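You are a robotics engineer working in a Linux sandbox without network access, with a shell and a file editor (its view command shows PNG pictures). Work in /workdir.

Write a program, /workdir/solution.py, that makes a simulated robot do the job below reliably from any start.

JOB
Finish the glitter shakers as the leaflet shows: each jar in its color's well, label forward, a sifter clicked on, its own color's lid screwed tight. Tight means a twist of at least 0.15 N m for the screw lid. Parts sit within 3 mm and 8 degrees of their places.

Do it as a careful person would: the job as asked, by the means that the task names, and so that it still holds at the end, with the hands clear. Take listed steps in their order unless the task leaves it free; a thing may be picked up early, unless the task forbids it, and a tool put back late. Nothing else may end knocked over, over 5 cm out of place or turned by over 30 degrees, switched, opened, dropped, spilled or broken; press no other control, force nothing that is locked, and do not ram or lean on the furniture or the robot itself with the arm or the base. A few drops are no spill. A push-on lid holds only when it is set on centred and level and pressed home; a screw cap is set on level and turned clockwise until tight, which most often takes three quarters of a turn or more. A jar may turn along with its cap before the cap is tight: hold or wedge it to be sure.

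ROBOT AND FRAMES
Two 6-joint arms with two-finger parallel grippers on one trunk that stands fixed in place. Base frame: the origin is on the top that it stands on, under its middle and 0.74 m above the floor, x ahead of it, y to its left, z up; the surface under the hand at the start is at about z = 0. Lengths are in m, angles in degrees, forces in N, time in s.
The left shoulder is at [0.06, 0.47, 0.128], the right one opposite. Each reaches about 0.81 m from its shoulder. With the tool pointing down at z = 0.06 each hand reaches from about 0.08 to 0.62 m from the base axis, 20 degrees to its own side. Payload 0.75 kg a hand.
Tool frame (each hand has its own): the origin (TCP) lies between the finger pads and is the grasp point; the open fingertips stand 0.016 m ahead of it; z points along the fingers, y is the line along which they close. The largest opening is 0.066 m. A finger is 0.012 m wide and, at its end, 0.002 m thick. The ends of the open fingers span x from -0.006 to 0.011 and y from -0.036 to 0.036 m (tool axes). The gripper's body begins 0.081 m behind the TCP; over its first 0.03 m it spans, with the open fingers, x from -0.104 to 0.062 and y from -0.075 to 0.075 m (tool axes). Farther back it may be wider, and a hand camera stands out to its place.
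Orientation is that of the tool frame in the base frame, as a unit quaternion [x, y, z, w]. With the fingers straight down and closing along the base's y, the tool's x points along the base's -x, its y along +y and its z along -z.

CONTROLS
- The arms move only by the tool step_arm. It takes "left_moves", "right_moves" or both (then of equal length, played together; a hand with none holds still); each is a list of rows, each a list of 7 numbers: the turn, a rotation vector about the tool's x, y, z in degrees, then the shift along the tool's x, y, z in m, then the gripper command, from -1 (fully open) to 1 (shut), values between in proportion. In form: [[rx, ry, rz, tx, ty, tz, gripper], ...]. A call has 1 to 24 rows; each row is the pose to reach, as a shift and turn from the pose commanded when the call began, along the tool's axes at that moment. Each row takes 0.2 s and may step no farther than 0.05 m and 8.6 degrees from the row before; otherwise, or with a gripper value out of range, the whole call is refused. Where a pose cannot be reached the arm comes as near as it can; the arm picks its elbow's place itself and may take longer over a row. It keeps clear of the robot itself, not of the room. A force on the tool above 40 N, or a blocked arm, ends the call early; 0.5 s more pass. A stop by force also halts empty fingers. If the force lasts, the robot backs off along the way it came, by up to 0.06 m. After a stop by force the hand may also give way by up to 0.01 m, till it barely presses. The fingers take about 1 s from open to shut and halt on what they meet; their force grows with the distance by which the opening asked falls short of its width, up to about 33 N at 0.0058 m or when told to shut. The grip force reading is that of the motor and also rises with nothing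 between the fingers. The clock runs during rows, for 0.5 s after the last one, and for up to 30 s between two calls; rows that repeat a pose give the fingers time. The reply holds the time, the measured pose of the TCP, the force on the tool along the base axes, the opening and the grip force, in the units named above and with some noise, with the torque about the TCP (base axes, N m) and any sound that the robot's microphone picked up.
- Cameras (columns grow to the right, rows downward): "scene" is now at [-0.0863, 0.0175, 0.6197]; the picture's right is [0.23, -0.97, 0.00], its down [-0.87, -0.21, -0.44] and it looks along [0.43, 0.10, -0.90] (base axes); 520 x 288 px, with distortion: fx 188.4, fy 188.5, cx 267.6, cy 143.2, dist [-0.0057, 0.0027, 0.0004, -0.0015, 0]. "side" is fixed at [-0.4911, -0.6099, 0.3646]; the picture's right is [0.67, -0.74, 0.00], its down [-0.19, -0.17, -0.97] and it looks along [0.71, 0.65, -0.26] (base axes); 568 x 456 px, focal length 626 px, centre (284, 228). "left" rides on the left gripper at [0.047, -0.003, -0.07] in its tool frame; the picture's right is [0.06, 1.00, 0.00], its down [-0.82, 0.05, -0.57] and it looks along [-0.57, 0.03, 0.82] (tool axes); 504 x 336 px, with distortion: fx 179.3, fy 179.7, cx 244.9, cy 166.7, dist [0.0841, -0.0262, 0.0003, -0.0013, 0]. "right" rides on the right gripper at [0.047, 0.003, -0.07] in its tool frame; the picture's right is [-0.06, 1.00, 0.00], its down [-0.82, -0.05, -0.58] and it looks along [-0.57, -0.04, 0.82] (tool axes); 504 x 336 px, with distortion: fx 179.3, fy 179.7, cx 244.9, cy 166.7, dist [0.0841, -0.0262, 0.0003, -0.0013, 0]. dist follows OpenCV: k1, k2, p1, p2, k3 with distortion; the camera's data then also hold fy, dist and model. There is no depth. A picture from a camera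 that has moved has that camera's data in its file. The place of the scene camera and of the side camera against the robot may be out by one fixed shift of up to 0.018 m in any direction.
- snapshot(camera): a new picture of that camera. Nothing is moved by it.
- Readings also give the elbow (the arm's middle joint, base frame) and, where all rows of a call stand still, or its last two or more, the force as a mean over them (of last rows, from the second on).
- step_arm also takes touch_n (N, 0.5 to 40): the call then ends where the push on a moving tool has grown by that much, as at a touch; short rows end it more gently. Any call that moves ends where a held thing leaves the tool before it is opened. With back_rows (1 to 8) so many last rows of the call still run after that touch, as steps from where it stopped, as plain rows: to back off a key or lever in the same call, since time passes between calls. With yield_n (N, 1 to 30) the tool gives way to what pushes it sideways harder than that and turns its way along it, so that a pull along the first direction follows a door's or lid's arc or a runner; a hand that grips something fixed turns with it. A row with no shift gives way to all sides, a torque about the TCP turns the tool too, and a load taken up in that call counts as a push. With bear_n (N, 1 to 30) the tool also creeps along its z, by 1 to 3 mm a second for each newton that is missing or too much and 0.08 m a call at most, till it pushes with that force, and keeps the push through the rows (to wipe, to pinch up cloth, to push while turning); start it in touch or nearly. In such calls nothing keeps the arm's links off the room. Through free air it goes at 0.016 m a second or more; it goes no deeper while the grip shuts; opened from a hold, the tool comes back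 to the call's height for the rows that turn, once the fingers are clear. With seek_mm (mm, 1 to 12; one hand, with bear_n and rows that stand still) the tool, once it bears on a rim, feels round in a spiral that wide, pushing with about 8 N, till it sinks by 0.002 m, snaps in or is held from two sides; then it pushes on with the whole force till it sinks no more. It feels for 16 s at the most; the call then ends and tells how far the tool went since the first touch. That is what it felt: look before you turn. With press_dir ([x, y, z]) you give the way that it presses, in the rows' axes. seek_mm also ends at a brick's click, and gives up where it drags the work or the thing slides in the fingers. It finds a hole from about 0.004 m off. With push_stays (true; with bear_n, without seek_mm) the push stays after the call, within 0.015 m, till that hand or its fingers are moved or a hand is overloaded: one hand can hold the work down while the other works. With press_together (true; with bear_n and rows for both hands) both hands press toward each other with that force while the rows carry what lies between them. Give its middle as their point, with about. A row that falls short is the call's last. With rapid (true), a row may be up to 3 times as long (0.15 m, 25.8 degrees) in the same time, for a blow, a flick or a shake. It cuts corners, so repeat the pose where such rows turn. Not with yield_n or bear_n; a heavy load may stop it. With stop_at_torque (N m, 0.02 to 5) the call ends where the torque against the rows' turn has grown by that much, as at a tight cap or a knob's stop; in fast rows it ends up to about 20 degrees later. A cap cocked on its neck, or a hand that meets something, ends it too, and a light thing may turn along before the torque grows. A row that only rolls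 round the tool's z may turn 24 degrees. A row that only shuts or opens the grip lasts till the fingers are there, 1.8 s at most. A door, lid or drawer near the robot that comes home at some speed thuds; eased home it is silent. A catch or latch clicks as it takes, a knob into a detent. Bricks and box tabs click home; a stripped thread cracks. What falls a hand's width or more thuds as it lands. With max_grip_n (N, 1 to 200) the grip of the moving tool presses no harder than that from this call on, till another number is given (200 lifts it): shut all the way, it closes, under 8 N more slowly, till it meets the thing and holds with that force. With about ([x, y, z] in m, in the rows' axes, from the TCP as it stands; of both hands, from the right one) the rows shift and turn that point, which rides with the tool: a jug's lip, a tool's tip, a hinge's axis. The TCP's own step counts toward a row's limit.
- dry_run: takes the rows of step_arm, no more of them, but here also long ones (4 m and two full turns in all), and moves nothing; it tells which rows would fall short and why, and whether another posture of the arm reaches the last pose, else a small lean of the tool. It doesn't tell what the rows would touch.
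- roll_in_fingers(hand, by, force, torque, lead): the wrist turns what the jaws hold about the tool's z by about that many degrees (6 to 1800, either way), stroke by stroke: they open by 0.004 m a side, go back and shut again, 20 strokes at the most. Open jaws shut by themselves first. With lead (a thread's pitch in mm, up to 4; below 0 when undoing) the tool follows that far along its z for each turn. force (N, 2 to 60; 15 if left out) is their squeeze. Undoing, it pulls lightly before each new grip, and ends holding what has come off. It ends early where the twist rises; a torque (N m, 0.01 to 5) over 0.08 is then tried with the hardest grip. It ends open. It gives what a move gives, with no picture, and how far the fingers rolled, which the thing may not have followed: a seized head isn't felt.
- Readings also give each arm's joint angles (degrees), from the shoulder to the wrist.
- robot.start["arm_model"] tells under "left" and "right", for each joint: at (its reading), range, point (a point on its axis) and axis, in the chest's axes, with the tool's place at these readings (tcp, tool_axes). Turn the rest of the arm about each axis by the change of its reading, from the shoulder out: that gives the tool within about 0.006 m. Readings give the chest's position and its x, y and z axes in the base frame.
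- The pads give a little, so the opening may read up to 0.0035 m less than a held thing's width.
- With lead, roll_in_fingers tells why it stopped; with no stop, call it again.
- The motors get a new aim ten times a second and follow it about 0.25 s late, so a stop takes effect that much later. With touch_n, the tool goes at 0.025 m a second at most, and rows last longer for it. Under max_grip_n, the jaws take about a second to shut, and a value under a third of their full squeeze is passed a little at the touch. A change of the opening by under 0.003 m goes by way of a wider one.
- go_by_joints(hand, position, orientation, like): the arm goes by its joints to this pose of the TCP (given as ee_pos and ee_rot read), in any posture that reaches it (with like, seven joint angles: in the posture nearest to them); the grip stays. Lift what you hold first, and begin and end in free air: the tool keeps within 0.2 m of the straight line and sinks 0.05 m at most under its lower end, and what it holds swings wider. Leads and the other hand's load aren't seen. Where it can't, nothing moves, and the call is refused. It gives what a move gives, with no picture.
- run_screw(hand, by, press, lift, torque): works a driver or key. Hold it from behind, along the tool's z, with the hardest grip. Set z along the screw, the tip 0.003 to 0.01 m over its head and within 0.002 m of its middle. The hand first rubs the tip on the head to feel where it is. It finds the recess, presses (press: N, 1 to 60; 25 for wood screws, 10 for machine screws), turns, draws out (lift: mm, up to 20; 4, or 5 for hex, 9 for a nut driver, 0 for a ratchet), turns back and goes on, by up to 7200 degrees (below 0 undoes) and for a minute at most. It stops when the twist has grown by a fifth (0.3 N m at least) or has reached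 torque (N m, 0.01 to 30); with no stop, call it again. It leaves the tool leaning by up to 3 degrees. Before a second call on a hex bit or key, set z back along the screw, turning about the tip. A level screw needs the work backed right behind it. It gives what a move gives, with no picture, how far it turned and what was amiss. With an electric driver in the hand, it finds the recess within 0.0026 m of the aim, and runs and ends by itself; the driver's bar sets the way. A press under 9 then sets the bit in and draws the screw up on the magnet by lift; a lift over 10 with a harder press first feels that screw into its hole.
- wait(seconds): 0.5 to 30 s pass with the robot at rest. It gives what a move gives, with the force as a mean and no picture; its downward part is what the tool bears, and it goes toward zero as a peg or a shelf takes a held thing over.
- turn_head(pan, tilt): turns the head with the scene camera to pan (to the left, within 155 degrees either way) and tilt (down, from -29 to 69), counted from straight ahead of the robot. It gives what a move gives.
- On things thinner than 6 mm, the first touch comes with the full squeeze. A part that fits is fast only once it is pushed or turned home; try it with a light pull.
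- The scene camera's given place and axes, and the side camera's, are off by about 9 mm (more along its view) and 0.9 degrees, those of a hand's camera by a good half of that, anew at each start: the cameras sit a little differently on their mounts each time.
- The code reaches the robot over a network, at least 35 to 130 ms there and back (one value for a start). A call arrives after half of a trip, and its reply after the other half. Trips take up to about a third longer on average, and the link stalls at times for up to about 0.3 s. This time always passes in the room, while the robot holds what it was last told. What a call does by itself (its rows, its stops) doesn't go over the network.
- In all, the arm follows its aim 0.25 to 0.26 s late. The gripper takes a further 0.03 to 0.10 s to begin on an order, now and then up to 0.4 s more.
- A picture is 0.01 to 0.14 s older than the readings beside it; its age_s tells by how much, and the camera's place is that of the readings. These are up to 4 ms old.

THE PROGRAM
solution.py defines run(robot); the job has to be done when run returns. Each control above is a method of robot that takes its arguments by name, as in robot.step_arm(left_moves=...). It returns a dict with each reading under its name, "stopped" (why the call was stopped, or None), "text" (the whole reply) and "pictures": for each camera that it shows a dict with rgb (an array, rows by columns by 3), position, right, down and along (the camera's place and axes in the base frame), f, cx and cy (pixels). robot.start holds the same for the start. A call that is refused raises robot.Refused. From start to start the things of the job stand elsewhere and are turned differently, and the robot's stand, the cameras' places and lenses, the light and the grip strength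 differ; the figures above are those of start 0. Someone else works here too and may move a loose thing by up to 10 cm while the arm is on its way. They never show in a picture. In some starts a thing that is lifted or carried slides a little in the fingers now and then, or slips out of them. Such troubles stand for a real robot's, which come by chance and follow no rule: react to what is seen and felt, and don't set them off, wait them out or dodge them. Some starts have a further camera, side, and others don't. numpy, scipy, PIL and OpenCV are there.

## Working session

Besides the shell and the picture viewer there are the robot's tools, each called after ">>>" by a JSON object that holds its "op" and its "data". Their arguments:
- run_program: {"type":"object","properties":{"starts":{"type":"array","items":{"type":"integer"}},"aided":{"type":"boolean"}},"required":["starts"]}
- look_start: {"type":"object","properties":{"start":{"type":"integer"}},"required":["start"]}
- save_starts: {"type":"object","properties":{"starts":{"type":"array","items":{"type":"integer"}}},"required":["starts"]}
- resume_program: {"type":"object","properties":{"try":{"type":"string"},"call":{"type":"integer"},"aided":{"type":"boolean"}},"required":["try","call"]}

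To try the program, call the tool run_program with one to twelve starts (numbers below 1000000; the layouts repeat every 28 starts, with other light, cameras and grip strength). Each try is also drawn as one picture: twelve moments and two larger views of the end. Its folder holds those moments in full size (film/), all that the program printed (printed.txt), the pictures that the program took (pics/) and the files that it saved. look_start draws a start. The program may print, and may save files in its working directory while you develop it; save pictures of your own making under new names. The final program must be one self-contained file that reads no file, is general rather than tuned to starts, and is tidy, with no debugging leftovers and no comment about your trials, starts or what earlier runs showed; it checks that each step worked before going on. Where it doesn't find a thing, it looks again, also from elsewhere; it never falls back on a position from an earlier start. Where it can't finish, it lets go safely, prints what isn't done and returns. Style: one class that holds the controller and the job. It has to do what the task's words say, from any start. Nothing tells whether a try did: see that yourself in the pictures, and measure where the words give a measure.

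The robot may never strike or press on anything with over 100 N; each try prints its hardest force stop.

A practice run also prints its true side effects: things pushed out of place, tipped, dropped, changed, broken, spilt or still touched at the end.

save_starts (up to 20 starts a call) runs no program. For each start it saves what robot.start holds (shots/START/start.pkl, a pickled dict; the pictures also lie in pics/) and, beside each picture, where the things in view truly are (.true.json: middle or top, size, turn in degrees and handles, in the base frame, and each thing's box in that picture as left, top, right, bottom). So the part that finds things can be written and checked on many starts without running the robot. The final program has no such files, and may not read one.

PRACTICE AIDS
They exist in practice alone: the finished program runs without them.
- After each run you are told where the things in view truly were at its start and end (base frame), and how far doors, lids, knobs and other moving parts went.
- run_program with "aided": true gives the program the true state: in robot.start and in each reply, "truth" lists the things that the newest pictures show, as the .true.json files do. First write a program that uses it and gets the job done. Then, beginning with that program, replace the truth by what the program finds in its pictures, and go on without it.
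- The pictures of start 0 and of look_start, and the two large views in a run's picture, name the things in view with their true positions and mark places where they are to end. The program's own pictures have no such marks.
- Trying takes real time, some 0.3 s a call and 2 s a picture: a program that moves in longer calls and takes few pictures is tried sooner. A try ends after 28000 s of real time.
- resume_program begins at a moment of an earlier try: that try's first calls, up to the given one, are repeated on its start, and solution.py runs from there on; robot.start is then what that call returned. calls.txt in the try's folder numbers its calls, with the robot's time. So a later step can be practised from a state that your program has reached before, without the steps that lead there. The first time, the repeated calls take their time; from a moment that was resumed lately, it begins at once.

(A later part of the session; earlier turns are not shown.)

```bash
cd /workdir && cat parts/p0_head.py parts/p1_geom.py parts/p2_vision.py
```

```text
"""Finish the glitter shakers: jars into their wells, sifters clicked on, lids screwed tight.

The arms' readings and the cameras' mounts are a few millimetres and degrees off, so every
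picture also calibrates the robot: the outlines of known things are fitted to it, and one least
squares problem ties all these sightings, the places of the things and the robot's errors together.
Moves are planned against a model of the table and driven with the joints' friction allowed for.
"""
from types import SimpleNamespace as Record

import cv2
import numpy as np
from scipy.spatial.transform import Rotation

DEG = np.pi / 180
UP = np.array([0.0, 0.0, 1.0])
HANDS = ("left", "right")
SIDE = {"left": 1, "right": -1}

# The arms. Joints: swing, shoulder, elbow, forearm roll, wrist pitch, wrist roll.
SHOULDER = {hand: np.array([0.06, 0.47 * SIDE[hand], 0.128]) for hand in HANDS}
LINKS = np.array([[0, 0, 0], [0.0595, 0, 0.3], [0, 0, 0.3], [0, 0, 0], [0, 0, 0], [0, 0, 0.2]])
JOINT_AXES = (2, 1, 1, 2, 1, 2)
JOINT_LOW = np.array([-170, -100, 23, -170, 10, -167]) * DEG
JOINT_HIGH = np.array([170, 67, 172, 170, 122, 167]) * DEG
OPEN = 0.066
TIP = 0.016

# How far off each arm may be: joint zeros, sag of shoulder and elbow, base, camera place and turn.
ARM_DOUBT = np.r_[np.array([0.6, 0.6, 0.6, 2, 0.8, 3, 0.3, 0.3]) * DEG, [0.003] * 3, [0.005] * 3, [0.6 * DEG] * 3]
SCENE_DOUBT = np.r_[[0.01] * 3, [1 * DEG] * 3]
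ERRORS_OF = {"left": slice(0, 17), "right": slice(17, 34), "scene": slice(34, 40)}

# The things. Each has its origin in the middle of its foot; labels face along its -y.
COLOURS = ("pink", "white", "green", "purple")
CADDY = np.array([0.15, 0.042, 0.038])
WELL_HALF = 0.0219
WELL_PITCH = 0.072
WELL_FLOOR = 0.01
JAR_HALF = 0.0202
JAR_SHOULDER = 0.070
NECK_RADIUS = 0.019
HEIGHT = {"jar": 0.087, "sifter": 0.0098, "lid": 0.021, "caddy": CADDY[2]}
RADIUS = {"jar": 0.0153, "sifter": 0.0179, "lid": 0.0215}
LEAFLET = np.array([0.21, 0.0965, 0.265])
TRAYS = ((0.1, 0.1), (0.1, 0.145))
TRAY_FLOOR = 0.004
TRAY_RIM = 0.01
SEAT_HEIGHT = {"sifter": 0.0795, "lid": 0.071}

# How each kind of part is held: its width, the point of the tool that lies on its axis, the height
# of that point over its foot, and how far over its grip the hand takes a last look.
WIDTH = {"jar": 2 * JAR_HALF, "sifter": 2 * RADIUS["sifter"], "lid": 2 * RADIUS["lid"]}
GRIP_POINT = {"jar": [0.002, 0, 0.004], "sifter": [0.004, 0, TIP], "lid": [0.001, 0, TIP]}
GRIP_HEIGHT = {"jar": 0.054, "sifter": 0.0025, "lid": 0.004}
HOVER = {"jar": 0.06, "sifter": 0.03, "lid": 0.035}


# ---------------------------------------------------------------------------------------------
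# Geometry and kinematics


def turn(axis, angle):
    """Rotation matrices about the x, y or z axis (0, 1, 2), for one angle or an array of them."""
    angle = np.asarray(angle, float)
    i, j = (axis + 1) % 3, (axis + 2) % 3
    out = np.zeros(angle.shape + (3, 3))
    out[..., axis, axis] = 1
    out[..., i, i] = out[..., j, j] = np.cos(angle)
    out[..., j, i] = np.sin(angle)
    out[..., i, j] = -np.sin(angle)
    return out


def rotation(vector):
    return Rotation.from_rotvec(vector).as_matrix()


def rotation_vector(matrix):
    return Rotation.from_matrix(matrix).as_rotvec()


def transposed(matrix):
    return np.swapaxes(matrix, -1, -2)


def apply(matrix, vector):
    return (matrix @ np.asarray(vector, float)[..., None])[..., 0]


def norm(vector):
    return np.linalg.norm(vector, axis=-1)


def wrap(angle, period=2 * np.pi):
    return (angle + period / 2) % period - period / 2


def heading(angle):
    return np.stack([np.cos(angle), np.sin(angle), np.zeros_like(angle)], -1)


def bearing(vector):
    return np.arctan2(vector[..., 1], vector[..., 0])


def downward(yaw, pitch=0.0):
    """Tool axes with the fingers down and the camera looking along yaw; pitch leans them that way."""
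    return turn(2, yaw) @ turn(1, np.pi - np.asarray(pitch))


def yaw_of(tool):
    return wrap(bearing(tool[..., 1]) - np.pi / 2)


def forward(joints):
    """Place and axes of the tool, and a point and the axis of each joint, from the shoulder."""
    axes, place = np.eye(3), np.zeros(joints.shape[:-1] + (3,))
    points, lines = [], []
    for k, axis in enumerate(JOINT_AXES):
        axes = axes @ turn(axis, joints[..., k])
        points.append(place)
        lines.append(axes[..., axis])
        place = place + axes @ LINKS[k]
    return place, axes, np.stack(points, -2), np.stack(lines, -2)


def inverse(place, axes):
    """Joint angles, elbow up, for a tool pose given from the shoulder."""
    wrist = place - apply(axes, LINKS[5])
    upper, fore = norm(LINKS[1]), norm(LINKS[2])
    crank = np.arctan2(LINKS[1, 0], LINKS[1, 2])
    bend = np.arccos(np.clip((norm(wrist) ** 2 - upper**2 - fore**2) / (2 * upper * fore), -1, 1))
    lean = np.arctan2(norm(wrist[..., :2]), wrist[..., 2])
    shoulder = lean - crank - np.arctan2(fore * np.sin(bend), upper + fore * np.cos(bend))
    rest = transposed(turn(2, bearing(wrist)) @ turn(1, shoulder + bend + crank)) @ axes
    return np.stack([bearing(wrist), shoulder, bend + crank, bearing(rest[..., 2]),
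                     np.arccos(np.clip(rest[..., 2, 2], -1, 1)), np.arctan2(rest[..., 2, 1], -rest[..., 2, 0])], -1)


def levers(joints):
    """How far the arm's weight hangs out from the shoulder and from the elbow, each up to about 1."""
    elbow = np.sin(joints[..., 1] + joints[..., 2])
    return np.stack([0.6 * np.sin(joints[..., 1] + 0.2) + 0.45 * elbow, elbow], -1)


def joint_errors(joints, errors):
    out = np.zeros_like(joints) + errors[:6]
    out[..., 1:3] += levers(joints) * errors[6:8]
    return out


def route(start, goal, centre, step):
    """Poses from one to another, swinging round the shoulder, so the wrist never rolls past its end."""
    ends = []
    for place, axes in (start, goal):
        out, yaw = place - centre, yaw_of(axes)
        ends.append(np.r_[bearing(out), norm(out[:2]), out[2], wrap(yaw - bearing(out)),
                          rotation_vector(downward(yaw).T @ axes)])
    change = ends[1] - ends[0]
    length = norm([change[0] * max(ends[0][1], ends[1][1]), change[1], change[2]])
    angle = norm([change[0] + change[3], *change[4:]])
    count = int(np.ceil(max(length / step, angle / min(7 * DEG, step * 5), 1)))
    way = ends[0] + change * np.arange(1, count + 1)[:, None] / count
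    places = centre + heading(way[:, 0]) * way[:, 1:2] + UP * way[:, 2:3]
    return places, downward(way[:, 0] + way[:, 3]) @ rotation(way[:, 4:])


def hold_for(kind, yaw, pitch):
    """A part's place and axes in the frame of a tool that grips it at that yaw against the part."""
    tool = downward(yaw, pitch)
    height = GRIP_HEIGHT[kind] + 0.005 * abs(np.sin(pitch))
    return GRIP_POINT[kind] - height * tool[2], tool.T


def tool_for(hold, place, yaw):
    """The pose of the tool when the part that it so holds stands upright at that place and yaw."""
    axes = turn(2, yaw) @ hold[1].T
    return place - axes @ hold[0], axes


def solid(centre, axes, half, rounding=0.0):
    """A box whose upright edges are rounded; with no width of its own it is a cylinder."""
    return np.r_[centre, np.ravel(axes), half, rounding]


def cylinder(foot, radius, height):
    return solid(foot + UP * height / 2, np.eye(3), [0, 0, height / 2], radius)


def rod(start, end, radius):
    along = (end - start) / norm(end - start)
    axes = turn(2, bearing(along)) @ turn(1, np.arccos(along[2]))
    return solid((start + end) / 2, axes, [0, 0, norm(end - start) / 2], radius)


def distance_to(solids, points):
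    """Distance from each point to the nearest of the solids, below zero inside one."""
    nearest = np.full(points.shape[:-1], np.inf)
    for body in solids:
        out = np.abs((points - body[:3]) @ body[3:12].reshape(3, 3)) - body[12:15]
        x, y, z = out[..., 0], out[..., 1], out[..., 2]
        side = np.hypot(np.maximum(x, 0), np.maximum(y, 0)) + np.minimum(np.maximum(x, y), 0) - body[15]
        apart = np.hypot(np.maximum(side, 0), np.maximum(z, 0)) + np.minimum(np.maximum(side, z), 0)
        nearest = np.minimum(nearest, apart)
    return nearest


def hand_balls(gap):
    """Balls (x, y, z, radius) in the tool frame that cover the fingers, the gripper and its cameras."""
    balls = []
    for side in (-1, 1):
        for rise in (0.0015, 0.008, 0.016, 0.027, 0.042, 0.06, 0.08):
            taper = min(rise, 0.06)
            radius = 0.0012 + 0.27 * taper
            near, far = 0.011 + 0.17 * taper - radius, -0.006 - 0.3 * taper + radius
            for x in np.linspace(far, near, 3 if rise < 0.02 else 2):
                balls.append([x, side * (gap / 2 + radius), TIP - rise, radius])
        balls += [[x, side * y, -0.1, 0.02] for x in (-0.018, 0.018) for y in (0.02, 0.057)]
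        balls += [[-0.085, side * 0.01, -0.102, 0.022], [-0.085, side * 0.01, -0.125, 0.024]]
    balls += [[0.05, 0, -0.078, 0.014], [-0.05, 0, -0.125, 0.02], [0, 0, -0.14, 0.04], [0, 0, -0.2, 0.042]]
    return np.array(balls)


def part_balls(kind):
    """Balls that cover a carried part, in its own frame."""
    if kind == "jar":
        return np.array([[x, y, z, 0.007] for x in (-0.0142, 0.0142) for y in (-0.0142, 0.0142)
                         for z in (0.007, 0.025, 0.045)])
    rim = heading(np.arange(8) * np.pi / 4) * (RADIUS[kind] - 0.005) + UP * 0.005
    return np.c_[rim, np.full(8, 0.005)]


def solids_of(thing):
    axes = turn(2, thing.yaw)
    if thing.kind == "caddy":
        return [solid(thing.place + UP * CADDY[2] / 2, axes, CADDY * [1, 1, 0.5])]
    if thing.kind == "jar":
        body = solid(thing.place + UP * JAR_SHOULDER / 2, axes, [JAR_HALF - 0.003] * 2 + [JAR_SHOULDER / 2], 0.003)
        return [body, cylinder(thing.place, NECK_RADIUS, HEIGHT["jar"])]
    if thing.kind == "tray":
        x, y = np.array(thing.half) - 0.003
        rims = [([side * x, 0], [0.003, y]) for side in (-1, 1)] + [([0, side * y], [x, 0.003]) for side in (-1, 1)]
        return [solid(thing.place + axes @ [*at, TRAY_RIM / 2], axes, [*half, TRAY_RIM / 2]) for at, half in rims]
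    if thing.kind == "leaflet":
        lean = np.arctan2(2 * LEAFLET[1], LEAFLET[2])
        sheet = solid(thing.place + UP * LEAFLET[2] / 2, axes @ turn(0, -lean),
                      [LEAFLET[0], 0.003, LEAFLET[2] / 2 / np.cos(lean)])
        prop = solid(thing.place + axes @ [0, LEAFLET[1] / 2, LEAFLET[2] / 4], axes, LEAFLET * [1, 0.5, 0.25])
        return [sheet, prop]
    return [cylinder(thing.place, RADIUS[thing.kind], HEIGHT[thing.kind])]


def robot_solids():
    """The camera post and the arms' bases."""
    out = [cylinder(np.zeros(3), 0.048, 0.06), rod(np.array([0, 0, 0.05]), np.array([-0.14, 0, 0.6]), 0.025)]
    for shoulder in SHOULDER.values():
        foot = shoulder * [1, 1, 0]
        out += [cylinder(foot, 0.105, 0.01), cylinder(foot, 0.072, 0.08), cylinder(foot, 0.05, 0.17)]
    return out


# ---------------------------------------------------------------------------------------------
# Pictures and outlines. An outline is an array of points, each with the direction of its edge.


def make_view(name, picture):
    """A picture with its camera's data and a map of the directions of its edges."""
    rgb = np.asarray(picture["rgb"], np.float32)
    axes = Rotation.from_matrix(np.array([picture["right"], picture["down"], picture["along"]]).T).as_matrix()
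    place = np.array(picture["position"], float)
    view = Record(name=name, rgb=rgb, smooth=cv2.GaussianBlur(rgb, (0, 0), 0.6), given=(place, axes),
                  place=place, axes=axes, focal=np.array([picture["f"], picture.get("fy", picture["f"])]),
                  centre=np.array([picture["cx"], picture["cy"]]) - 0.25,
                  dist=np.array(picture.get("dist", np.zeros(5)), float), clear=np.ones(rgb.shape[:2], bool))
    view.grain = edge_directions(view.smooth)
    return view


def edge_directions(image, faint=0.12):
    """Per pixel, the doubled angle of the colour gradient as a vector: about 1 long on a clear edge."""
    level = np.log(image + 20)
    across, down = cv2.Sobel(level, cv2.CV_32F, 1, 0), cv2.Sobel(level, cv2.CV_32F, 0, 1)
    xx, xy, yy = (across * across).sum(2), (across * down).sum(2), (down * down).sum(2)
    return np.dstack([xx - yy, 2 * xy]) / (xx + yy + faint)[..., None]


def doubled(normals):
    x, y = normals[..., 0], normals[..., 1]
    return np.stack([x * x - y * y, 2 * x * y], -1)


def project(view, points):
    """Pixels of points in the base frame; those behind the camera or far aside land off the picture."""
    local = (points - view.place) @ view.axes
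    depth = np.maximum(local[..., 2], 1e-4)
    x, y = local[..., 0] / depth, local[..., 1] / depth
    k1, k2, p1, p2, k3 = view.dist
    r2 = np.minimum(x * x + y * y, 3.0)
    gain = 1 + r2 * (k1 + r2 * (k2 + r2 * k3))
    bent = np.stack([x * gain + 2 * p1 * x * y + p2 * (r2 + 2 * x * x),
                     y * gain + 2 * p2 * x * y + p1 * (r2 + 2 * y * y)], -1)
    return np.where(local[..., 2:] > 0.005, np.clip(bent * view.focal + view.centre, -3000, 3000), -3000)


def sample(image, pixels):
    """The image's values at pixels (any array of column, row), between pixel centres as well."""
    flat = pixels.reshape(-1, 2).astype(np.float32)
    padded = np.zeros((len(flat) // 1024 * 1024 + 1024, 2), np.float32)
    padded[:len(flat)] = flat
    out = cv2.remap(image, padded.reshape(-1, 1024, 2), None, cv2.INTER_LINEAR, borderMode=cv2.BORDER_REPLICATE)
    channels = 1 if image.ndim == 2 else image.shape[2]
    return out.reshape(-1, channels)[:len(flat)].reshape(pixels.shape[:-1] + image.shape[2:])


def in_picture(view, pixels):
    rows, columns = view.clear.shape
    u, v = np.round(pixels[..., 0]).astype(int), np.round(pixels[..., 1]).astype(int)
    inside = (u > 2) & (u < columns - 3) & (v > 2) & (v < rows - 3)
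    return inside & view.clear[np.clip(v, 0, rows - 1), np.clip(u, 0, columns - 1)]


def hidden(eye, points, solids):
    """Which points have one of the solids between them and the eye."""
    out = np.zeros(points.shape[:-1], bool)
    for body in solids:
        axes = body[3:12].reshape(3, 3)
        start, ray = (points - body[:3]) @ axes, (eye - points) @ axes + 1e-9
        half = body[12:15] + [body[15], body[15], 0]
        near, far = (-half - start) / ray, (half - start) / ray
        enter = np.maximum(np.minimum(near, far).max(-1), 0)
        leave = np.minimum(np.maximum(near, far).min(-1), 1)
        through = leave > enter + 1e-3
        if not body[12]:
            closest = -(start[..., :2] * ray[..., :2]).sum(-1) / (ray[..., :2] ** 2).sum(-1)
            through &= norm(start[..., :2] + np.clip(closest, enter, leave)[..., None] * ray[..., :2]) < body[15]
        out |= through
    return out


def line(start, end, step, margin=0.08):
    start, end = np.array(start, float), np.array(end, float)
    share = np.linspace(margin, 1 - margin, max(3, int(norm(end - start) / step)))[:, None]
    return np.c_[start + (end - start) * share, np.tile((end - start) / norm(end - start), (len(share), 1))]


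def loop(corners, step):
    return np.vstack([line(a, b, step) for a, b in zip(corners, np.roll(corners, -1, 0))])


def rectangle(half_x, half_y, z, step, x=0.0):
    return loop([[x - half_x, -half_y, z], [x + half_x, -half_y, z], [x + half_x, half_y, z], [x - half_x, half_y, z]],
                step)


def ring(radius, z, count=36):
    angles = np.arange(count) * 2 * np.pi / count
    return np.c_[heading(angles) * radius + UP * z, heading(angles + np.pi / 2)]


def well_offset(index):
    return np.array([WELL_PITCH * (index - 1.5), 0, 0])


def jar_body(eye):
    """The silhouette of a jar's rounded square body, seen from eye (in the jar's frame)."""
    fillet = 0.003
    core, top = JAR_HALF - fillet, JAR_SHOULDER - fillet
    edges = []
    for side in range(4):
        out, along = heading(side * np.pi / 2), heading((side + 1) * np.pi / 2)
        corner = (out + along) * core
        if (eye @ out > JAR_HALF) != (eye @ along > JAR_HALF):
            edges.append((line(corner + UP * 0.012, corner + UP * top, 0.005), out + along))
        if eye @ out <= JAR_HALF:
            edges.append((line((out - along) * core + UP * top, corner + UP * top, 0.004), out + UP))
    for edge, outward in edges:
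        normal = np.cross(edge[:, 3:], eye - edge[:, :3])
        sign = np.sign(normal @ outward)[:, None]
        edge[:, :3] += fillet * sign * normal / norm(normal)[:, None]
        edge[:, 3:] *= sign
    body = np.vstack([edge for edge, _ in edges])
    return body[~hidden(eye, body[:, :3], [cylinder(UP * JAR_SHOULDER, NECK_RADIUS + 0.001, 0.017)])]


def outline(thing, eye):
    """The edges by which a thing is known, in its own frame, seen from eye in that frame."""
    if thing.kind == "caddy":
        wells = [rectangle(WELL_HALF, WELL_HALF, CADDY[2], 0.006, well_offset(k)[0]) * [1, 1, 1, -1, -1, -1]
                 for k in range(4)]
        return np.vstack([rectangle(*CADDY, 0.007)] + wells)
    if thing.kind == "tray":
        return rectangle(*thing.half, TRAY_RIM - 0.002, 0.012)
    if thing.kind == "leaflet":
        x, y, z = LEAFLET
        return loop([[-x, -y, 0], [x, -y, 0], [x, y, z], [-x, y, z]], 0.012)
    if thing.kind == "jar":
        mouth = ring(0.0165 if thing.colour == "white" else RADIUS["jar"], HEIGHT["jar"])
        return np.vstack([mouth, jar_body(eye)])
    return ring(RADIUS[thing.kind], HEIGHT[thing.kind])


def finger_corners(gap, side, length):
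    """A finger's silhouette in the tool frame: up its near edge, its two tip corners, up its inner edge."""
    near, inner = np.array([0.0091, 0, 0.0161]), np.array([-0.0009, -0.0002, 0.0156])
    corners = np.array([near + length * np.array([0.169, 0.54, -1]), near,
                        inner, inner + length * np.array([-0.365, 0.102, -1])])
    return (corners + [0, gap / 2, 0]) * [1, side, 1]


def finger_outline(gap):
    corners = [finger_corners(gap, side, 0.02)[::side] for side in (-1, 1)]
    return np.vstack([line(a, b, 0.0018, 0.15) for finger in corners for a, b in zip(finger, finger[1:])])


def mask_fingers(view, tool, gap, margin):
    covered = np.zeros(view.clear.shape, np.uint8)
    rows, columns = covered.shape
    for side in (-1, 1):
        shape = project(view, finger_corners(gap, side, 0.05) @ tool[1].T + tool[0])
        inner = shape[3] + 3 * (shape[3] - shape[2])
        border = columns / 2 + side * columns
        shape = np.vstack([[border, shape[0, 1]], shape, inner, [border, 2 * rows]])
        cv2.fillPoly(covered, [np.round(shape).astype(np.int32)], 1)
    view.clear = cv2.dilate(covered, np.ones((2 * margin + 1,) * 2, np.uint8)) == 0


def drawn(view, edges, place, axes):
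    """Where an outline at that pose lies in the picture: its points, pixels and their normals."""
    points = apply(axes[..., None, :, :], edges[:, :3]) + place[..., None, :]
    pixels = project(view, points)
    along = project(view, points + 1e-4 * apply(axes[..., None, :, :], edges[:, 3:])) - pixels
    return points, pixels, along[..., ::-1] * [-1, 1] / (norm(along)[..., None] + 1e-12)


def agreement(view, edges, places, axes, blur):
    """How well the picture's edges follow an outline at each of many poses, from about 0 to 1."""
    grain = cv2.GaussianBlur(view.grain, (0, 0), blur) if blur else view.grain
    _, pixels, normals = drawn(view, edges, places, axes)
    return ((sample(grain, pixels) * doubled(normals)).sum(-1) * in_picture(view, pixels)).mean(-1)


def nearest_edges(view, pixels, normals, reach):
    """Along each normal, the offset of the clearest colour step within reach, and its strength."""
    steps = np.arange(-reach - 1, reach + 1.01, 0.5)
    across = pixels[:, None] + steps[:, None] * normals[:, None]
    along = normals[:, None, ::-1] * [-1, 1]
    profile = sum(sample(view.smooth, across + k * along) for k in (-1, 0, 1)) / 3
    slope = norm(profile[:, 2:] - profile[:, :-2])
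    before, here, after = slope[:, :-2], slope[:, 1:-1], slope[:, 2:]
    merit = np.where((here >= after) & (here > before), np.sqrt(here) * np.exp(-0.5 * (steps[2:-2] / reach) ** 2), 0)
    best = (np.arange(len(pixels)), merit.argmax(1))
    shift = (before - after)[best] / np.minimum((before - 2 * here + after)[best], -1e-6)
    return steps[2:-2][best[1]] + 0.25 * np.clip(shift, -1, 1), np.where(merit[best] > 0, here[best], 0)


def fit_outline(view, edges, place, axes, doubt, reaches=(3, 2, 1.5, 1.5)):
    """Move an outline onto the picture's edges, by about doubt (shift and turn) at most.

    Gives the pose, the share of the outline that found an edge, and what the picture alone says
    about the pose as weights and pull: a further change d costs d.weights.d - 2 pull.d.
    """
    stiffness = np.diag(1 / np.r_[doubt, 0.2] ** 2)
    moved = np.zeros(7)
    for reach in reaches:
        _, pixels, normals = drawn(view, edges, place, axes)
        offsets, strength = nearest_edges(view, pixels, normals, reach)
        targets = pixels + offsets[:, None] * normals
        trust = in_picture(view, pixels) * strength**2 / (strength**2 + 5**2)
        for _ in range(3):
            points = edges[:, :3] @ axes.T + place
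            pixels = project(view, points)
            misses = ((targets - pixels) * normals).sum(1) - moved[6]
            slopes = ((project(view, points + 1e-5 * np.eye(3)[:, None]) - pixels) * normals).sum(2).T / 1e-5
            slopes = np.c_[slopes, np.cross(points - place, slopes), np.ones(len(points))]
            weighted = slopes.T * trust / (1 + (misses / (0.4 * reach)) ** 2) ** 2 / 0.4**2
            weights, pull = weighted @ slopes, weighted @ misses
            step = np.linalg.solve(weights + stiffness, pull - stiffness @ moved)
            place, axes, moved = place + step[:3], rotation(step[3:6]) @ axes, moved + step
    pull = pull - weights @ step
    bloom = weights[:6, 6] / (weights[6, 6] + stiffness[6, 6])
    return Record(place=place, axes=axes, share=np.mean((np.abs(misses) < 0.8) & (trust > 0.35)),
                  weights=weights[:6, :6] - np.outer(bloom, weights[6, :6]),
                  pull=pull[:6] - bloom * (pull[6] - stiffness[6, 6] * moved[6]))


def best_shift(view, edges, place, axes, reach):
    """The place, up to reach pixels aside in the picture, where an outline fits best."""
    points, pixels, normals = drawn(view, edges, place, axes)
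    steps = np.arange(-reach, reach + 0.1)
    shifts = np.stack(np.meshgrid(steps, steps), -1).reshape(-1, 2)
    moved = pixels + shifts[:, None]
    merit = ((sample(view.grain, moved) * doubled(normals)).sum(-1) * in_picture(view, moved)).mean(-1)
    shift = shifts[np.argmax(merit - 0.08 * (norm(shifts) / reach) ** 2)]
    middle = points.mean(0)
    slopes = (project(view, middle + 1e-4 * np.eye(3)[:2]) - project(view, middle)).T / 1e-4
    return place + np.r_[np.linalg.lstsq(slopes, shift, rcond=None)[0], 0]
```

```bash
cd /workdir && cat parts/p4_core.py parts/p5_plan.py
```

```text
# ---------------------------------------------------------------------------------------------


class Trouble(Exception):
    """A step didn't work out."""


class ShakerJob:
    """The controller of the two arms and the job that they do."""

    def __init__(self, robot):
        self.robot = robot
        self.state = robot.start
        self.sounds = ""
        self.errors = np.zeros(40)
        self.marks, self.sightings, self.things, self.clutter = [], [], [], []
        self.caddy = None
        self.arms = {}
        for hand in HANDS:
            place, axes = self.read_pose(hand)
            camera = make_view(hand, robot.start["pictures"][hand])
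            self.arms[hand] = Record(
                mount=(axes.T @ (camera.place - place), axes.T @ camera.axes), aim=None, way=np.zeros(6),
                trim=np.zeros((2, 6)), grip=-1.0, load=None, hold=None, fingers_known=False)

    # -- What the robot reads, and what that means in truth ------------------------------------

    def call(self, control, **arguments):
        reply = getattr(self.robot, control)(**arguments)
        if "left_ee_pos" in reply:
            self.state = reply
        return reply

    def read_pose(self, hand):
        return np.array(self.state[hand + "_ee_pos"]), Rotation.from_quat(self.state[hand + "_ee_rot"]).as_matrix()

    def read_joints(self, hand):
        place, axes = self.read_pose(hand)
        return inverse(place - SHOULDER[hand], axes)

    def gap(self, hand):
        return self.state[hand + "_finger_gap"]

    def true_arm(self, hand, joints):
        """As forward, but in the base frame and with the arm's errors allowed for."""
        errors = self.errors[ERRORS_OF[hand]]
        place, axes, points, lines = forward(joints + joint_errors(joints, errors))
        base = SHOULDER[hand] + errors[8:11]
        return place + base, axes, points + base, lines

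    def pose(self, hand):
        return self.true_arm(hand, self.read_joints(hand))[:2]

    def joints_for(self, hand, place, axes):
        """What the joints read when the tool truly has that pose."""
        errors = self.errors[ERRORS_OF[hand]]
        joints = inverse(place - SHOULDER[hand] - errors[8:11], axes)
        return joints - joint_errors(joints, errors)

    def camera_on(self, hand, place, axes):
        errors, mount = self.errors[ERRORS_OF[hand]], self.arms[hand].mount
        return place + apply(axes, mount[0] + errors[11:14]), axes @ rotation(errors[14:17]) @ mount[1]

    def camera_of(self, name, reading):
        """A camera's true pose, and how it shifts and turns with each of its errors."""
        if name == "scene":
            errors = self.errors[ERRORS_OF[name]]
            place, axes = reading
            return place + axes @ errors[:3], axes @ rotation(errors[3:]), np.kron(np.eye(2), axes)
        tool_place, tool, points, lines = self.true_arm(name, reading)
        place, axes = self.camera_on(name, tool_place, tool)
        joints = np.vstack([np.cross(lines, place - points).T, lines.T])
        return place, axes, np.c_[joints, joints[:, 1:3] * levers(reading), np.eye(6)[:, :3], np.kron(np.eye(2), tool)]

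    # -- Sightings and calibration -------------------------------------------------------------

    def picture(self, name):
        view = make_view(name, self.call("snapshot", camera=name)["pictures"][name])
        view.reading = view.given
        if name in HANDS:
            mount = self.arms[name].mount
            tool = view.axes @ mount[1].T
            view.reading = inverse(view.place - tool @ mount[0] - SHOULDER[name], tool)
            view.gap = self.gap(name)
        self.aim_view(view)
        return view

    def aim_view(self, view):
        """Give a view its camera's pose as it is now known."""
        view.place, view.axes, _ = self.camera_of(view.name, view.reading)
        if view.name in HANDS:
            view.tool = self.true_arm(view.name, view.reading)[:2]
            mask_fingers(view, view.tool, view.gap, 3 if self.arms[view.name].fingers_known else 14)

    def add_thing(self, kind, place, yaw=0.0, colour=None, **more):
        thing = Record(kind=kind, colour=colour, seat=None, **more)
        self.things.append(thing)
        self.set_place(thing, place, yaw)
        return thing

    def set_place(self, thing, place, yaw, doubt=0.02, height_doubt=0.003):
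        """A thing stands somewhere anew: earlier sightings of it go on serving the calibration only."""
        thing.place, thing.yaw = np.array(place, float), yaw
        if thing.kind in ("caddy", "tray", "leaflet"):
            height_doubt = 0.0002
        thing.mark = len(self.marks)
        self.marks.append(Record(guess=np.r_[place, yaw], value=np.r_[place, yaw],
                                 doubt=np.array([doubt, doubt, height_doubt, 0.3])))

    def obstacles(self, but=()):
        held = [arm.load for arm in self.arms.values()]
        return [body for thing in self.things if not any(thing is other for other in (*but, *held))
                for body in solids_of(thing)] + self.clutter

    def visible_outline(self, view, thing):
        """The part of a thing's outline that this view should show, and what share of it that is."""
        axes = turn(2, thing.yaw)
        edges = outline(thing, (view.place - thing.place) @ axes)
        points, pixels, _ = drawn(view, edges, thing.place, axes)
        seen = in_picture(view, pixels)
        if seen.any():
            screens = self.obstacles([thing] + [tray for tray in self.things if tray.kind == "tray"])
            for hand, arm in self.arms.items():
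                screens += self.load_solids(hand) + (self.arm_solids(hand) if hand != view.name else [])
            seen &= ~hidden(view.place, points + UP * 0.0005, screens + robot_solids())
        return edges[seen], seen.mean()

    def load_solids(self, hand):
        arm = self.arms[hand]
        if arm.load is None:
            return []
        place, axes = self.pose(hand)
        radius = 0.029 if arm.load.kind == "jar" else RADIUS[arm.load.kind] + 0.001
        return [cylinder(place + axes @ arm.hold[0], radius, HEIGHT[arm.load.kind])]

    def arm_solids(self, hand):
        place, axes, points, _ = self.true_arm(hand, self.read_joints(hand))
        return [rod(points[1], points[2], 0.045), rod(points[2], points[4], 0.04),
                solid(place + axes @ [-0.02, 0, -0.16], axes, [0.085, 0.075, 0.08]),
                solid(place + axes @ [0, 0, -0.032], axes, [0.022, 0.068, 0.05])]

    def sight(self, view, thing, reach=4, least=0.5):
        """Fit a thing where it is expected in a view; keep the sighting if the fit is good."""
        edges, share = self.visible_outline(view, thing)
        if share < (0.15 if thing.kind == "caddy" else least) or len(edges) < 14:
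            return None
        axes = turn(2, thing.yaw)
        place = best_shift(view, edges, thing.place, axes, reach)
        tilt = 1.5 * DEG if thing.kind == "caddy" else 0.2 * DEG
        fit = fit_outline(view, edges, place, axes, [0.005, 0.005, 0.003, tilt, tilt, 5 * DEG])
        fit.good = fit.share > 0.6
        if fit.good:
            self.keep_sighting(view, thing.mark, fit)
        return fit

    def keep_sighting(self, view, mark, fit):
        """Store a fit in its camera's frame, as rows of a least squares problem."""
        values, vectors = np.linalg.eigh(fit.weights + 1e-6 * np.eye(6))
        root = np.sqrt(np.maximum(values, 1e-6))
        rows, aims = (vectors * root).T, vectors.T @ fit.pull / root
        slack = np.r_[[0.0003 + 0.001 * norm(fit.place - view.place)] * 3, [0.15 * DEG] * 3]
        soften = np.linalg.inv(np.linalg.cholesky(np.eye(6) + (rows * slack**2) @ rows.T))
        self.sightings.append(Record(
            name=view.name, reading=view.reading, mark=mark, place=(fit.place - view.place) @ view.axes,
            axes=view.axes.T @ fit.axes, rows=soften @ rows @ np.kron(np.eye(2), view.axes), aims=soften @ aims))

    def adjust(self, rounds=2):
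        """Find the robot's errors and the things' places that agree best with all sightings."""
        doubt = np.concatenate([ARM_DOUBT, ARM_DOUBT, SCENE_DOUBT] + [mark.doubt for mark in self.marks])
        for _ in range(rounds):
            off = np.concatenate([self.errors] + [mark.value - mark.guess for mark in self.marks])
            matrix, pull = np.diag(1 / doubt**2), -off / doubt**2
            cameras = {}
            for seen in self.sightings:
                if id(seen.reading) not in cameras:
                    cameras[id(seen.reading)] = self.camera_of(seen.name, seen.reading)
                columns, slopes, miss = self.sighting_terms(seen, *cameras[id(seen.reading)])
                weight = 1 / (1 + miss @ miss / 25)
                matrix[np.ix_(columns, columns)] += weight * slopes.T @ slopes
                pull[columns] -= weight * slopes.T @ miss
            step = np.linalg.solve(matrix, pull)
            self.errors += step[:40]
            for mark, change in zip(self.marks, step[40:].reshape(-1, 4)):
                mark.value += change
        for thing in self.things:
            value = self.marks[thing.mark].value
            thing.place, thing.yaw = value[:3].copy(), value[3]

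    def sighting_terms(self, seen, eye, camera, effects):
        """The unknowns that a sighting bears on, its slopes against them and its present misfit."""
        columns = np.arange(40)[ERRORS_OF[seen.name]]
        if seen.mark is None:
            place, axes = self.true_arm(seen.name, seen.reading)[:2]
            columns, effects, own = columns[11:], effects[:, 11:], np.zeros((6, 0))
        else:
            value = self.marks[seen.mark].value
            place, axes = value[:3], turn(2, value[3])
            columns, own = np.r_[columns, 40 + 4 * seen.mark + np.arange(4)], np.eye(6)[:, [0, 1, 2, 5]]
        slopes = np.c_[-np.vstack([effects[:3] + np.cross(effects[3:].T, place - eye).T, effects[3:]]), own]
        twist = cv2.Rodrigues(camera.T @ axes @ seen.axes.T)[0][:, 0]
        miss = seen.rows @ np.r_[(place - eye) @ camera - seen.place, twist] - seen.aims
        return columns, seen.rows @ np.kron(np.eye(2), camera.T) @ slopes, miss

    def sight_fingers(self, hand, views):
        """Tie a hand's camera to its fingertips: they stay dark while the background changes."""
        view = Record(**vars(views[-1]))
        view.smooth = np.max([other.smooth for other in views], axis=0)
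        view.smooth = np.minimum(view.smooth, np.percentile(view.smooth[:100], 10))
        view.clear = np.ones_like(view.clear)
        edges = finger_outline(view.gap)
        fit = fit_outline(view, edges, *view.tool, [0.005] * 3 + [0.7 * DEG] * 3, (16, 12, 8, 5, 3, 2, 1.5, 1.5))
        if fit.share > 0.8:
            self.keep_sighting(view, None, fit)
            self.arms[hand].fingers_known = True
        return fit

    # -- Driving the arms ----------------------------------------------------------------------

    def lag(self, hand, joints, way):
        """How far a joint's aim has to lead it when it last moved that way: sag and friction."""
        shoulder, elbow = levers(joints)
        sag = np.array([0, -0.3 - 0.85 * shoulder, -0.48 * elbow, 0, 0, 0])
        friction = np.array([0.12, 0.22 + 0.45 * shoulder, 0.38, 0.15, 0.2, 0.28])
        trim = self.arms[hand].trim
        return (sag + friction * way) * DEG + np.where(way > 0, trim[1], trim[0])

    def rows_for(self, hand, aims, grip):
        """Rows of step_arm that take the arm's aim through these joint angles."""
        start, frame = forward(self.arms[hand].aim)[:2]
        places, axes = forward(aims)[:2]
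        rows = np.c_[rotation_vector(frame.T @ axes) / DEG, (places - start) @ frame, np.full(len(aims), grip)]
        return rows.tolist()

    def renew_aim(self, hand):
        """Make the arm's aim known again, after a call that has left it somewhere of its own."""
        arm = self.arms[hand]
        joints = self.read_joints(hand)
        arm.way = np.zeros(6)
        arm.aim = joints + self.lag(hand, joints, arm.way)
        place, axes = forward(arm.aim)[:2]
        self.call("go_by_joints", hand=hand, position=(place + SHOULDER[hand]).tolist(),
                  orientation=Rotation.from_matrix(axes).as_quat().tolist(), like=self.state[hand + "_joint angles"])

    def drive(self, hand, places, axes, free=True, **options):
        """Take the tool through these poses, one a row. In free air, learn the joints' lag from it."""
        arm = self.arms[hand]
        if arm.aim is None:
            self.renew_aim(hand)
        joints = start = self.read_joints(hand)
        aims, aim = [], arm.aim
        for wanted in self.joints_for(hand, places, axes):
            moves = np.abs(wanted - joints) > np.array([0.04, 0.04, 0.05, 0.1, 0.1, 0.3]) * DEG
            arm.way = np.where(moves, np.sign(wanted - joints), arm.way)
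            joints = np.where(moves, wanted, joints)
            goal = np.where(moves, wanted + self.lag(hand, wanted, arm.way), aim)
            (here, frame), (there, turned) = forward(aim)[:2], forward(goal)[:2]
            parts = int(max(norm(there - here) / 0.048, norm(rotation_vector(frame.T @ turned)) / (8.2 * DEG))) + 1
            aims += [aim + (goal - aim) * (k + 1) / parts for k in range(parts)]
            aim = goal
        aims.append(aim)
        for batch in np.array_split(aims, -(-len(aims) // 21)):
            reply = self.call("step_arm", **{hand + "_moves": self.rows_for(hand, batch, arm.grip)}, **options)
            arm.aim = batch[-1]
            if reply["stopped"]:
                arm.aim = None
                return reply
        miss = joints - self.read_joints(hand)
        if free and np.abs(miss).max() < 1.5 * DEG:
            for row, way in enumerate((-1, 1)):
                arm.trim[row] += 0.6 * miss * (arm.way == way) * (joints != start)
            arm.trim = np.clip(arm.trim, -0.6 * DEG, 0.6 * DEG)
        return reply

    def glide(self, hand, place, axes, step=0.035, **options):
        """Drive straight to a pose nearby."""
        return self.drive(hand, *route(self.pose(hand), (place, axes), SHOULDER[hand], step), **options)

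    def miss(self, hand, place, axes, point=np.zeros(3)):
        """How far a point that rides with the tool is from where that pose would have it."""
        here, frame = self.pose(hand)
        return place + axes @ point - here - frame @ point

    def settle(self, hand, place, axes, within=0.0007, point=np.zeros(3), tries=5):
        """Nudge the tool until a point on it is that close to its goal; the height counts for less."""
        for _ in range(tries):
            if norm(self.miss(hand, place, axes, point) * [1, 1, 0.5]) < within:
                break
            self.drive(hand, place[None], axes[None])

    def set_gap(self, hand, gap, rows=1):
        arm = self.arms[hand]
        arm.grip = float(np.clip(1 - 2 * gap / OPEN, -1, 1))
        return self.call("step_arm", **{hand + "_moves": [[0.0] * 6 + [arm.grip]] * rows})


    # -- Planning ------------------------------------------------------------------------------

    def within_reach(self, hand, places, axes):
        joints = self.joints_for(hand, places, axes)
        return ((joints > JOINT_LOW) & (joints < JOINT_HIGH)).all(-1)

    def clearance(self, hand, places, axes, gap, but=(), load=None):
        """The room left round the hand, its forearm and a load (kind, hold) at each pose; -1 if out of reach."""
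        balls = hand_balls(gap)
        if load:
            carried, (place, frame) = part_balls(load[0]), load[1]
            balls = np.vstack([balls, np.c_[carried[:, :3] @ frame.T + place, carried[:, 3]]])
        points = places[..., None, :] + balls[:, :3] @ transposed(axes)
        solids = self.obstacles(but) + robot_solids()
        room = (distance_to(solids, points) - balls[:, 3]).min(-1)
        bulk = balls[:, 2] < -0.04
        room = np.minimum(room, (points[..., bulk, 2] - balls[bulk, 3]).min(-1))
        elbow = self.true_arm(hand, self.joints_for(hand, places, axes))[2]
        forearm = np.stack([elbow[..., 2, :] * share + elbow[..., 4, :] * (1 - share) for share in (0.2, 0.4, 0.6)], -2)
        room = np.minimum(room, distance_to(robot_solids()[:2], forearm).min(-1) - 0.04)
        return np.where(self.within_reach(hand, places, axes), room, -1)

    def load_of(self, hand):
        arm = self.arms[hand]
        return arm.load and (arm.load.kind, arm.hold)

    def raised(self, hand, place, axes, height, radius=1.0):
        """That pose, at least that high, and drawn in to a radius round the shoulder and into reach."""
        out = (place - SHOULDER[hand]) * [1, 1, 0]
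        radii = np.maximum(min(norm(out), radius), 0.2 if height > place[2] + 0.08 else 0) - np.arange(30) * 0.004
        places = SHOULDER[hand] * [1, 1, 0] + out / norm(out) * radii[:, None] + UP * max(place[2], height)
        return places[np.argmax(self.within_reach(hand, places, axes))], axes

    def find_way(self, hand, start, goal):
        """Of a few ways over the things, the lowest that leaves room; and by how much it falls short."""
        best = None
        for radius in (1.0, 0.42, 0.3):
            for height in (0, 0.09, 0.13, 0.17, 0.2, 0.24, 0.3):
                stops = [start, self.raised(hand, *start, height), self.raised(hand, *start, height, radius),
                         self.raised(hand, *goal, height, radius), self.raised(hand, *goal, height), goal]
                legs = [route(a, b, SHOULDER[hand], 0.012) for a, b in zip(stops, stops[1:])]
                places = np.vstack([start[0][None]] + [leg[0] for leg in legs])
                axes = np.vstack([start[1][None]] + [leg[1] for leg in legs])
                room = self.clearance(hand, places, axes, self.gap(hand), load=self.load_of(hand))
                swept = np.r_[0, np.cumsum(norm(np.diff(places * [1, 1, 0], axis=0))
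                                           + 0.05 * norm(np.diff(axes[:, :, 0], axis=0)))]
                needed = np.minimum(room[0] + 0.25 * swept, room[-1] + 0.25 * (swept[-1] - swept))
                lack = (np.minimum(needed - 0.002, 0.022) - room).max()
                if best is None or lack < best[1]:
                    best = stops, lack, room.min()
                if lack <= 0:
                    return best
        return best

    def travel(self, hand, place, axes):
        """Take the tool to a pose by a way that keeps it and its load clear of everything."""
        stops, lack, room = self.find_way(hand, self.pose(hand), (place, axes))
        if lack > 0.002 and room < 0.004:
            raise Trouble(f"the {hand} hand finds no clear way")
        places, frames = [], []
        for a, b in zip(stops, stops[1:]):
            if norm(a[0] - b[0]) + norm(a[1] - b[1]).max() > 1e-4:
                leg = route(a, b, SHOULDER[hand], 0.035)
                places += [*leg[0], b[0]]
                frames += [*leg[1], b[1]]
        if places and self.drive(hand, np.array(places[:-1]), np.array(frames[:-1]))["stopped"]:
            raise Trouble(f"the {hand} arm was stopped on its way")

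    def park(self, hand):
        """Swing an arm out to its own side, clear of the work and of the head camera's view."""
        aside = SIDE[hand] * 70 * DEG
        self.travel(hand, SHOULDER[hand] * [1, 1, 0] + heading(aside) * 0.3 + UP * 0.25, downward(aside))

    def column(self, hand, places, axes, rises, gap, but, load=None):
        """The least room on the way straight up from each of these poses."""
        ways = places[..., None, :] + np.array(rises)[:, None] * UP
        return self.clearance(hand, ways, np.repeat(axes[..., None, :, :], len(rises), -3), gap, but, load).min(-1)

    def comfort(self, hand, places, axes):
        """A small bonus for poses with the wrist near its middle and the arm neither folded nor stretched."""
        joints = self.joints_for(hand, places, axes)
        radius = norm((places - SHOULDER[hand])[..., :2])
        return -0.001 * (joints[..., 5] / np.pi) ** 2 - 0.02 * np.maximum(np.abs(radius - 0.36) - 0.14, 0)

    def grips(self, hand, part, pitches=(0,)):
        """The ways in which a hand can take a part, best first."""
        turns = np.arange(4) * np.pi / 2 if part.kind == "jar" else np.arange(24) * np.pi / 12
        found = []
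        for pitch in pitches:
            holds = [hold_for(part.kind, angle, pitch * DEG) for angle in turns]
            places, axes = map(np.array, zip(*[tool_for(hold, part.place, part.yaw) for hold in holds]))
            if not self.within_reach(hand, places, axes).any():
                continue
            for spare in (0.018, 0.008):
                gap = WIDTH[part.kind] + spare
                room = self.column(hand, places, axes, [0, 0.01, 0.025, HOVER[part.kind]], gap, [part])
                merit = (np.minimum(room, 0.008) + 0.3 * spare + self.comfort(hand, places, axes)
                         - 0.0001 * abs(pitch))
                found += [Record(hand=hand, hold=hold, gap=gap, merit=m)
                          for hold, m, r in zip(holds, merit, room) if r > 0.0005]
        return sorted(found, key=lambda grip: -grip.merit)

    def seat_of(self, kind, index):
        """Where a part's foot is when it is home in or over that well."""
        if kind == "jar":
            return self.caddy.place + turn(2, self.caddy.yaw) @ well_offset(index) + UP * WELL_FLOOR
        jar = self.seated("jar", index)
        return (jar.place if jar else self.seat_of("jar", index)) + UP * SEAT_HEIGHT[kind]

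    def seated(self, kind, index):
        return next((thing for thing in self.things if thing.kind == kind and thing.seat == index), None)

    def fitting(self, hand, part, hold, index):
        """The best yaw for a part so held to be put home at that well, and its merit (below 0 if none)."""
        yaws = np.array([self.caddy.yaw]) + (0 if part.kind == "jar" else np.arange(24) * np.pi / 12)
        seat = self.seat_of(part.kind, index)
        places, axes = map(np.array, zip(*[tool_for(hold, seat, yaw) for yaw in yaws]))
        stack = [part] + [thing for thing in self.things if thing.seat == index]
        rises = [0, 0.02, 0.05] if part.kind == "jar" else [0, 0.03]
        room = self.column(hand, places, axes, rises, WIDTH[part.kind] + 0.009, stack)
        merit = np.where(room > 0.001, 0.01 + np.minimum(room, 0.012) + self.comfort(hand, places, axes), -1)
        return yaws[merit.argmax()], merit.max()

    def direct_grip(self, part, index):
        """The best grip with which one hand can both take a part and put it home, if there is one."""
        best, most = None, -0.5
        for hand in HANDS:
            for grip in self.grips(hand, part)[:8 if part.kind == "jar" else 1]:
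                merit = grip.merit + self.fitting(hand, part, grip.hold, index)[1]
                if merit > most:
                    best, most = grip, merit
        return best

    def stopover(self, hand, part, hold, index):
        """A free spot and yaw at which to stand a part so held, for a hand to take it home from there."""
        upright = [hold_for(part.kind, k * np.pi / 2, 0) for k in range(4)]
        takers = [taker for taker in HANDS if any(self.fitting(taker, part, each, index)[1] > 0 for each in upright)]
        spots = np.stack(np.meshgrid(np.arange(0.06, 0.5, 0.015), np.arange(-0.3, 0.3, 0.015), [0.0]), -1).reshape(-1, 3)
        trays = [solid(thing.place, turn(2, thing.yaw), [*thing.half, 0.02]) for thing in self.things
                 if thing.kind == "tray"]
        free = distance_to(self.obstacles([part]) + robot_solids() + trays, spots + UP * 0.005)
        ways = {name: norm((spots - SHOULDER[name])[:, :2]) for name in HANDS}
        merit = np.minimum(free, 0.07) - 0.05 * norm(spots - part.place)
        merit -= 0.5 * np.maximum(ways[hand] - 0.49, 0)
        merit -= 0.5 * np.min([np.maximum(ways[taker] - 0.49, 0) for taker in takers] or [0], axis=0)
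        for spot in spots[np.argsort(-np.where(free > 0.035, merit, -9))[:40]]:
            yaws = np.arange(24) * np.pi / 12
            places, axes = map(np.array, zip(*[tool_for(hold, spot, yaw) for yaw in yaws]))
            room = self.column(hand, places, axes, [0, 0.02, 0.05], WIDTH[part.kind] + 0.012, [part], (part.kind, hold))
            ranks = np.minimum(room, 0.015) + self.comfort(hand, places, axes)
            if room[ranks.argmax()] < 0.005:
                continue
            before = part.place, part.yaw
            part.place, part.yaw = spot, yaws[ranks.argmax()]
            onward = self.direct_grip(part, index)
            part.place, part.yaw = before
            if onward:
                return spot, yaws[ranks.argmax()]
        return None

    def choose_grip(self, part, index):
        """A grip that takes a part home, or else one that takes it to a stopover."""
        grip = self.direct_grip(part, index)
        if grip:
            return grip
        grips = [grip for hand in HANDS for grip in self.grips(hand, part, (0, 10, 18, 26, -12, -24))[:3]]
        for grip in sorted(grips, key=lambda grip: -grip.merit):
            if self.stopover(grip.hand, part, grip.hold, index):
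                return grip
        raise Trouble(f"no hand can get at the {part.kind}")
```

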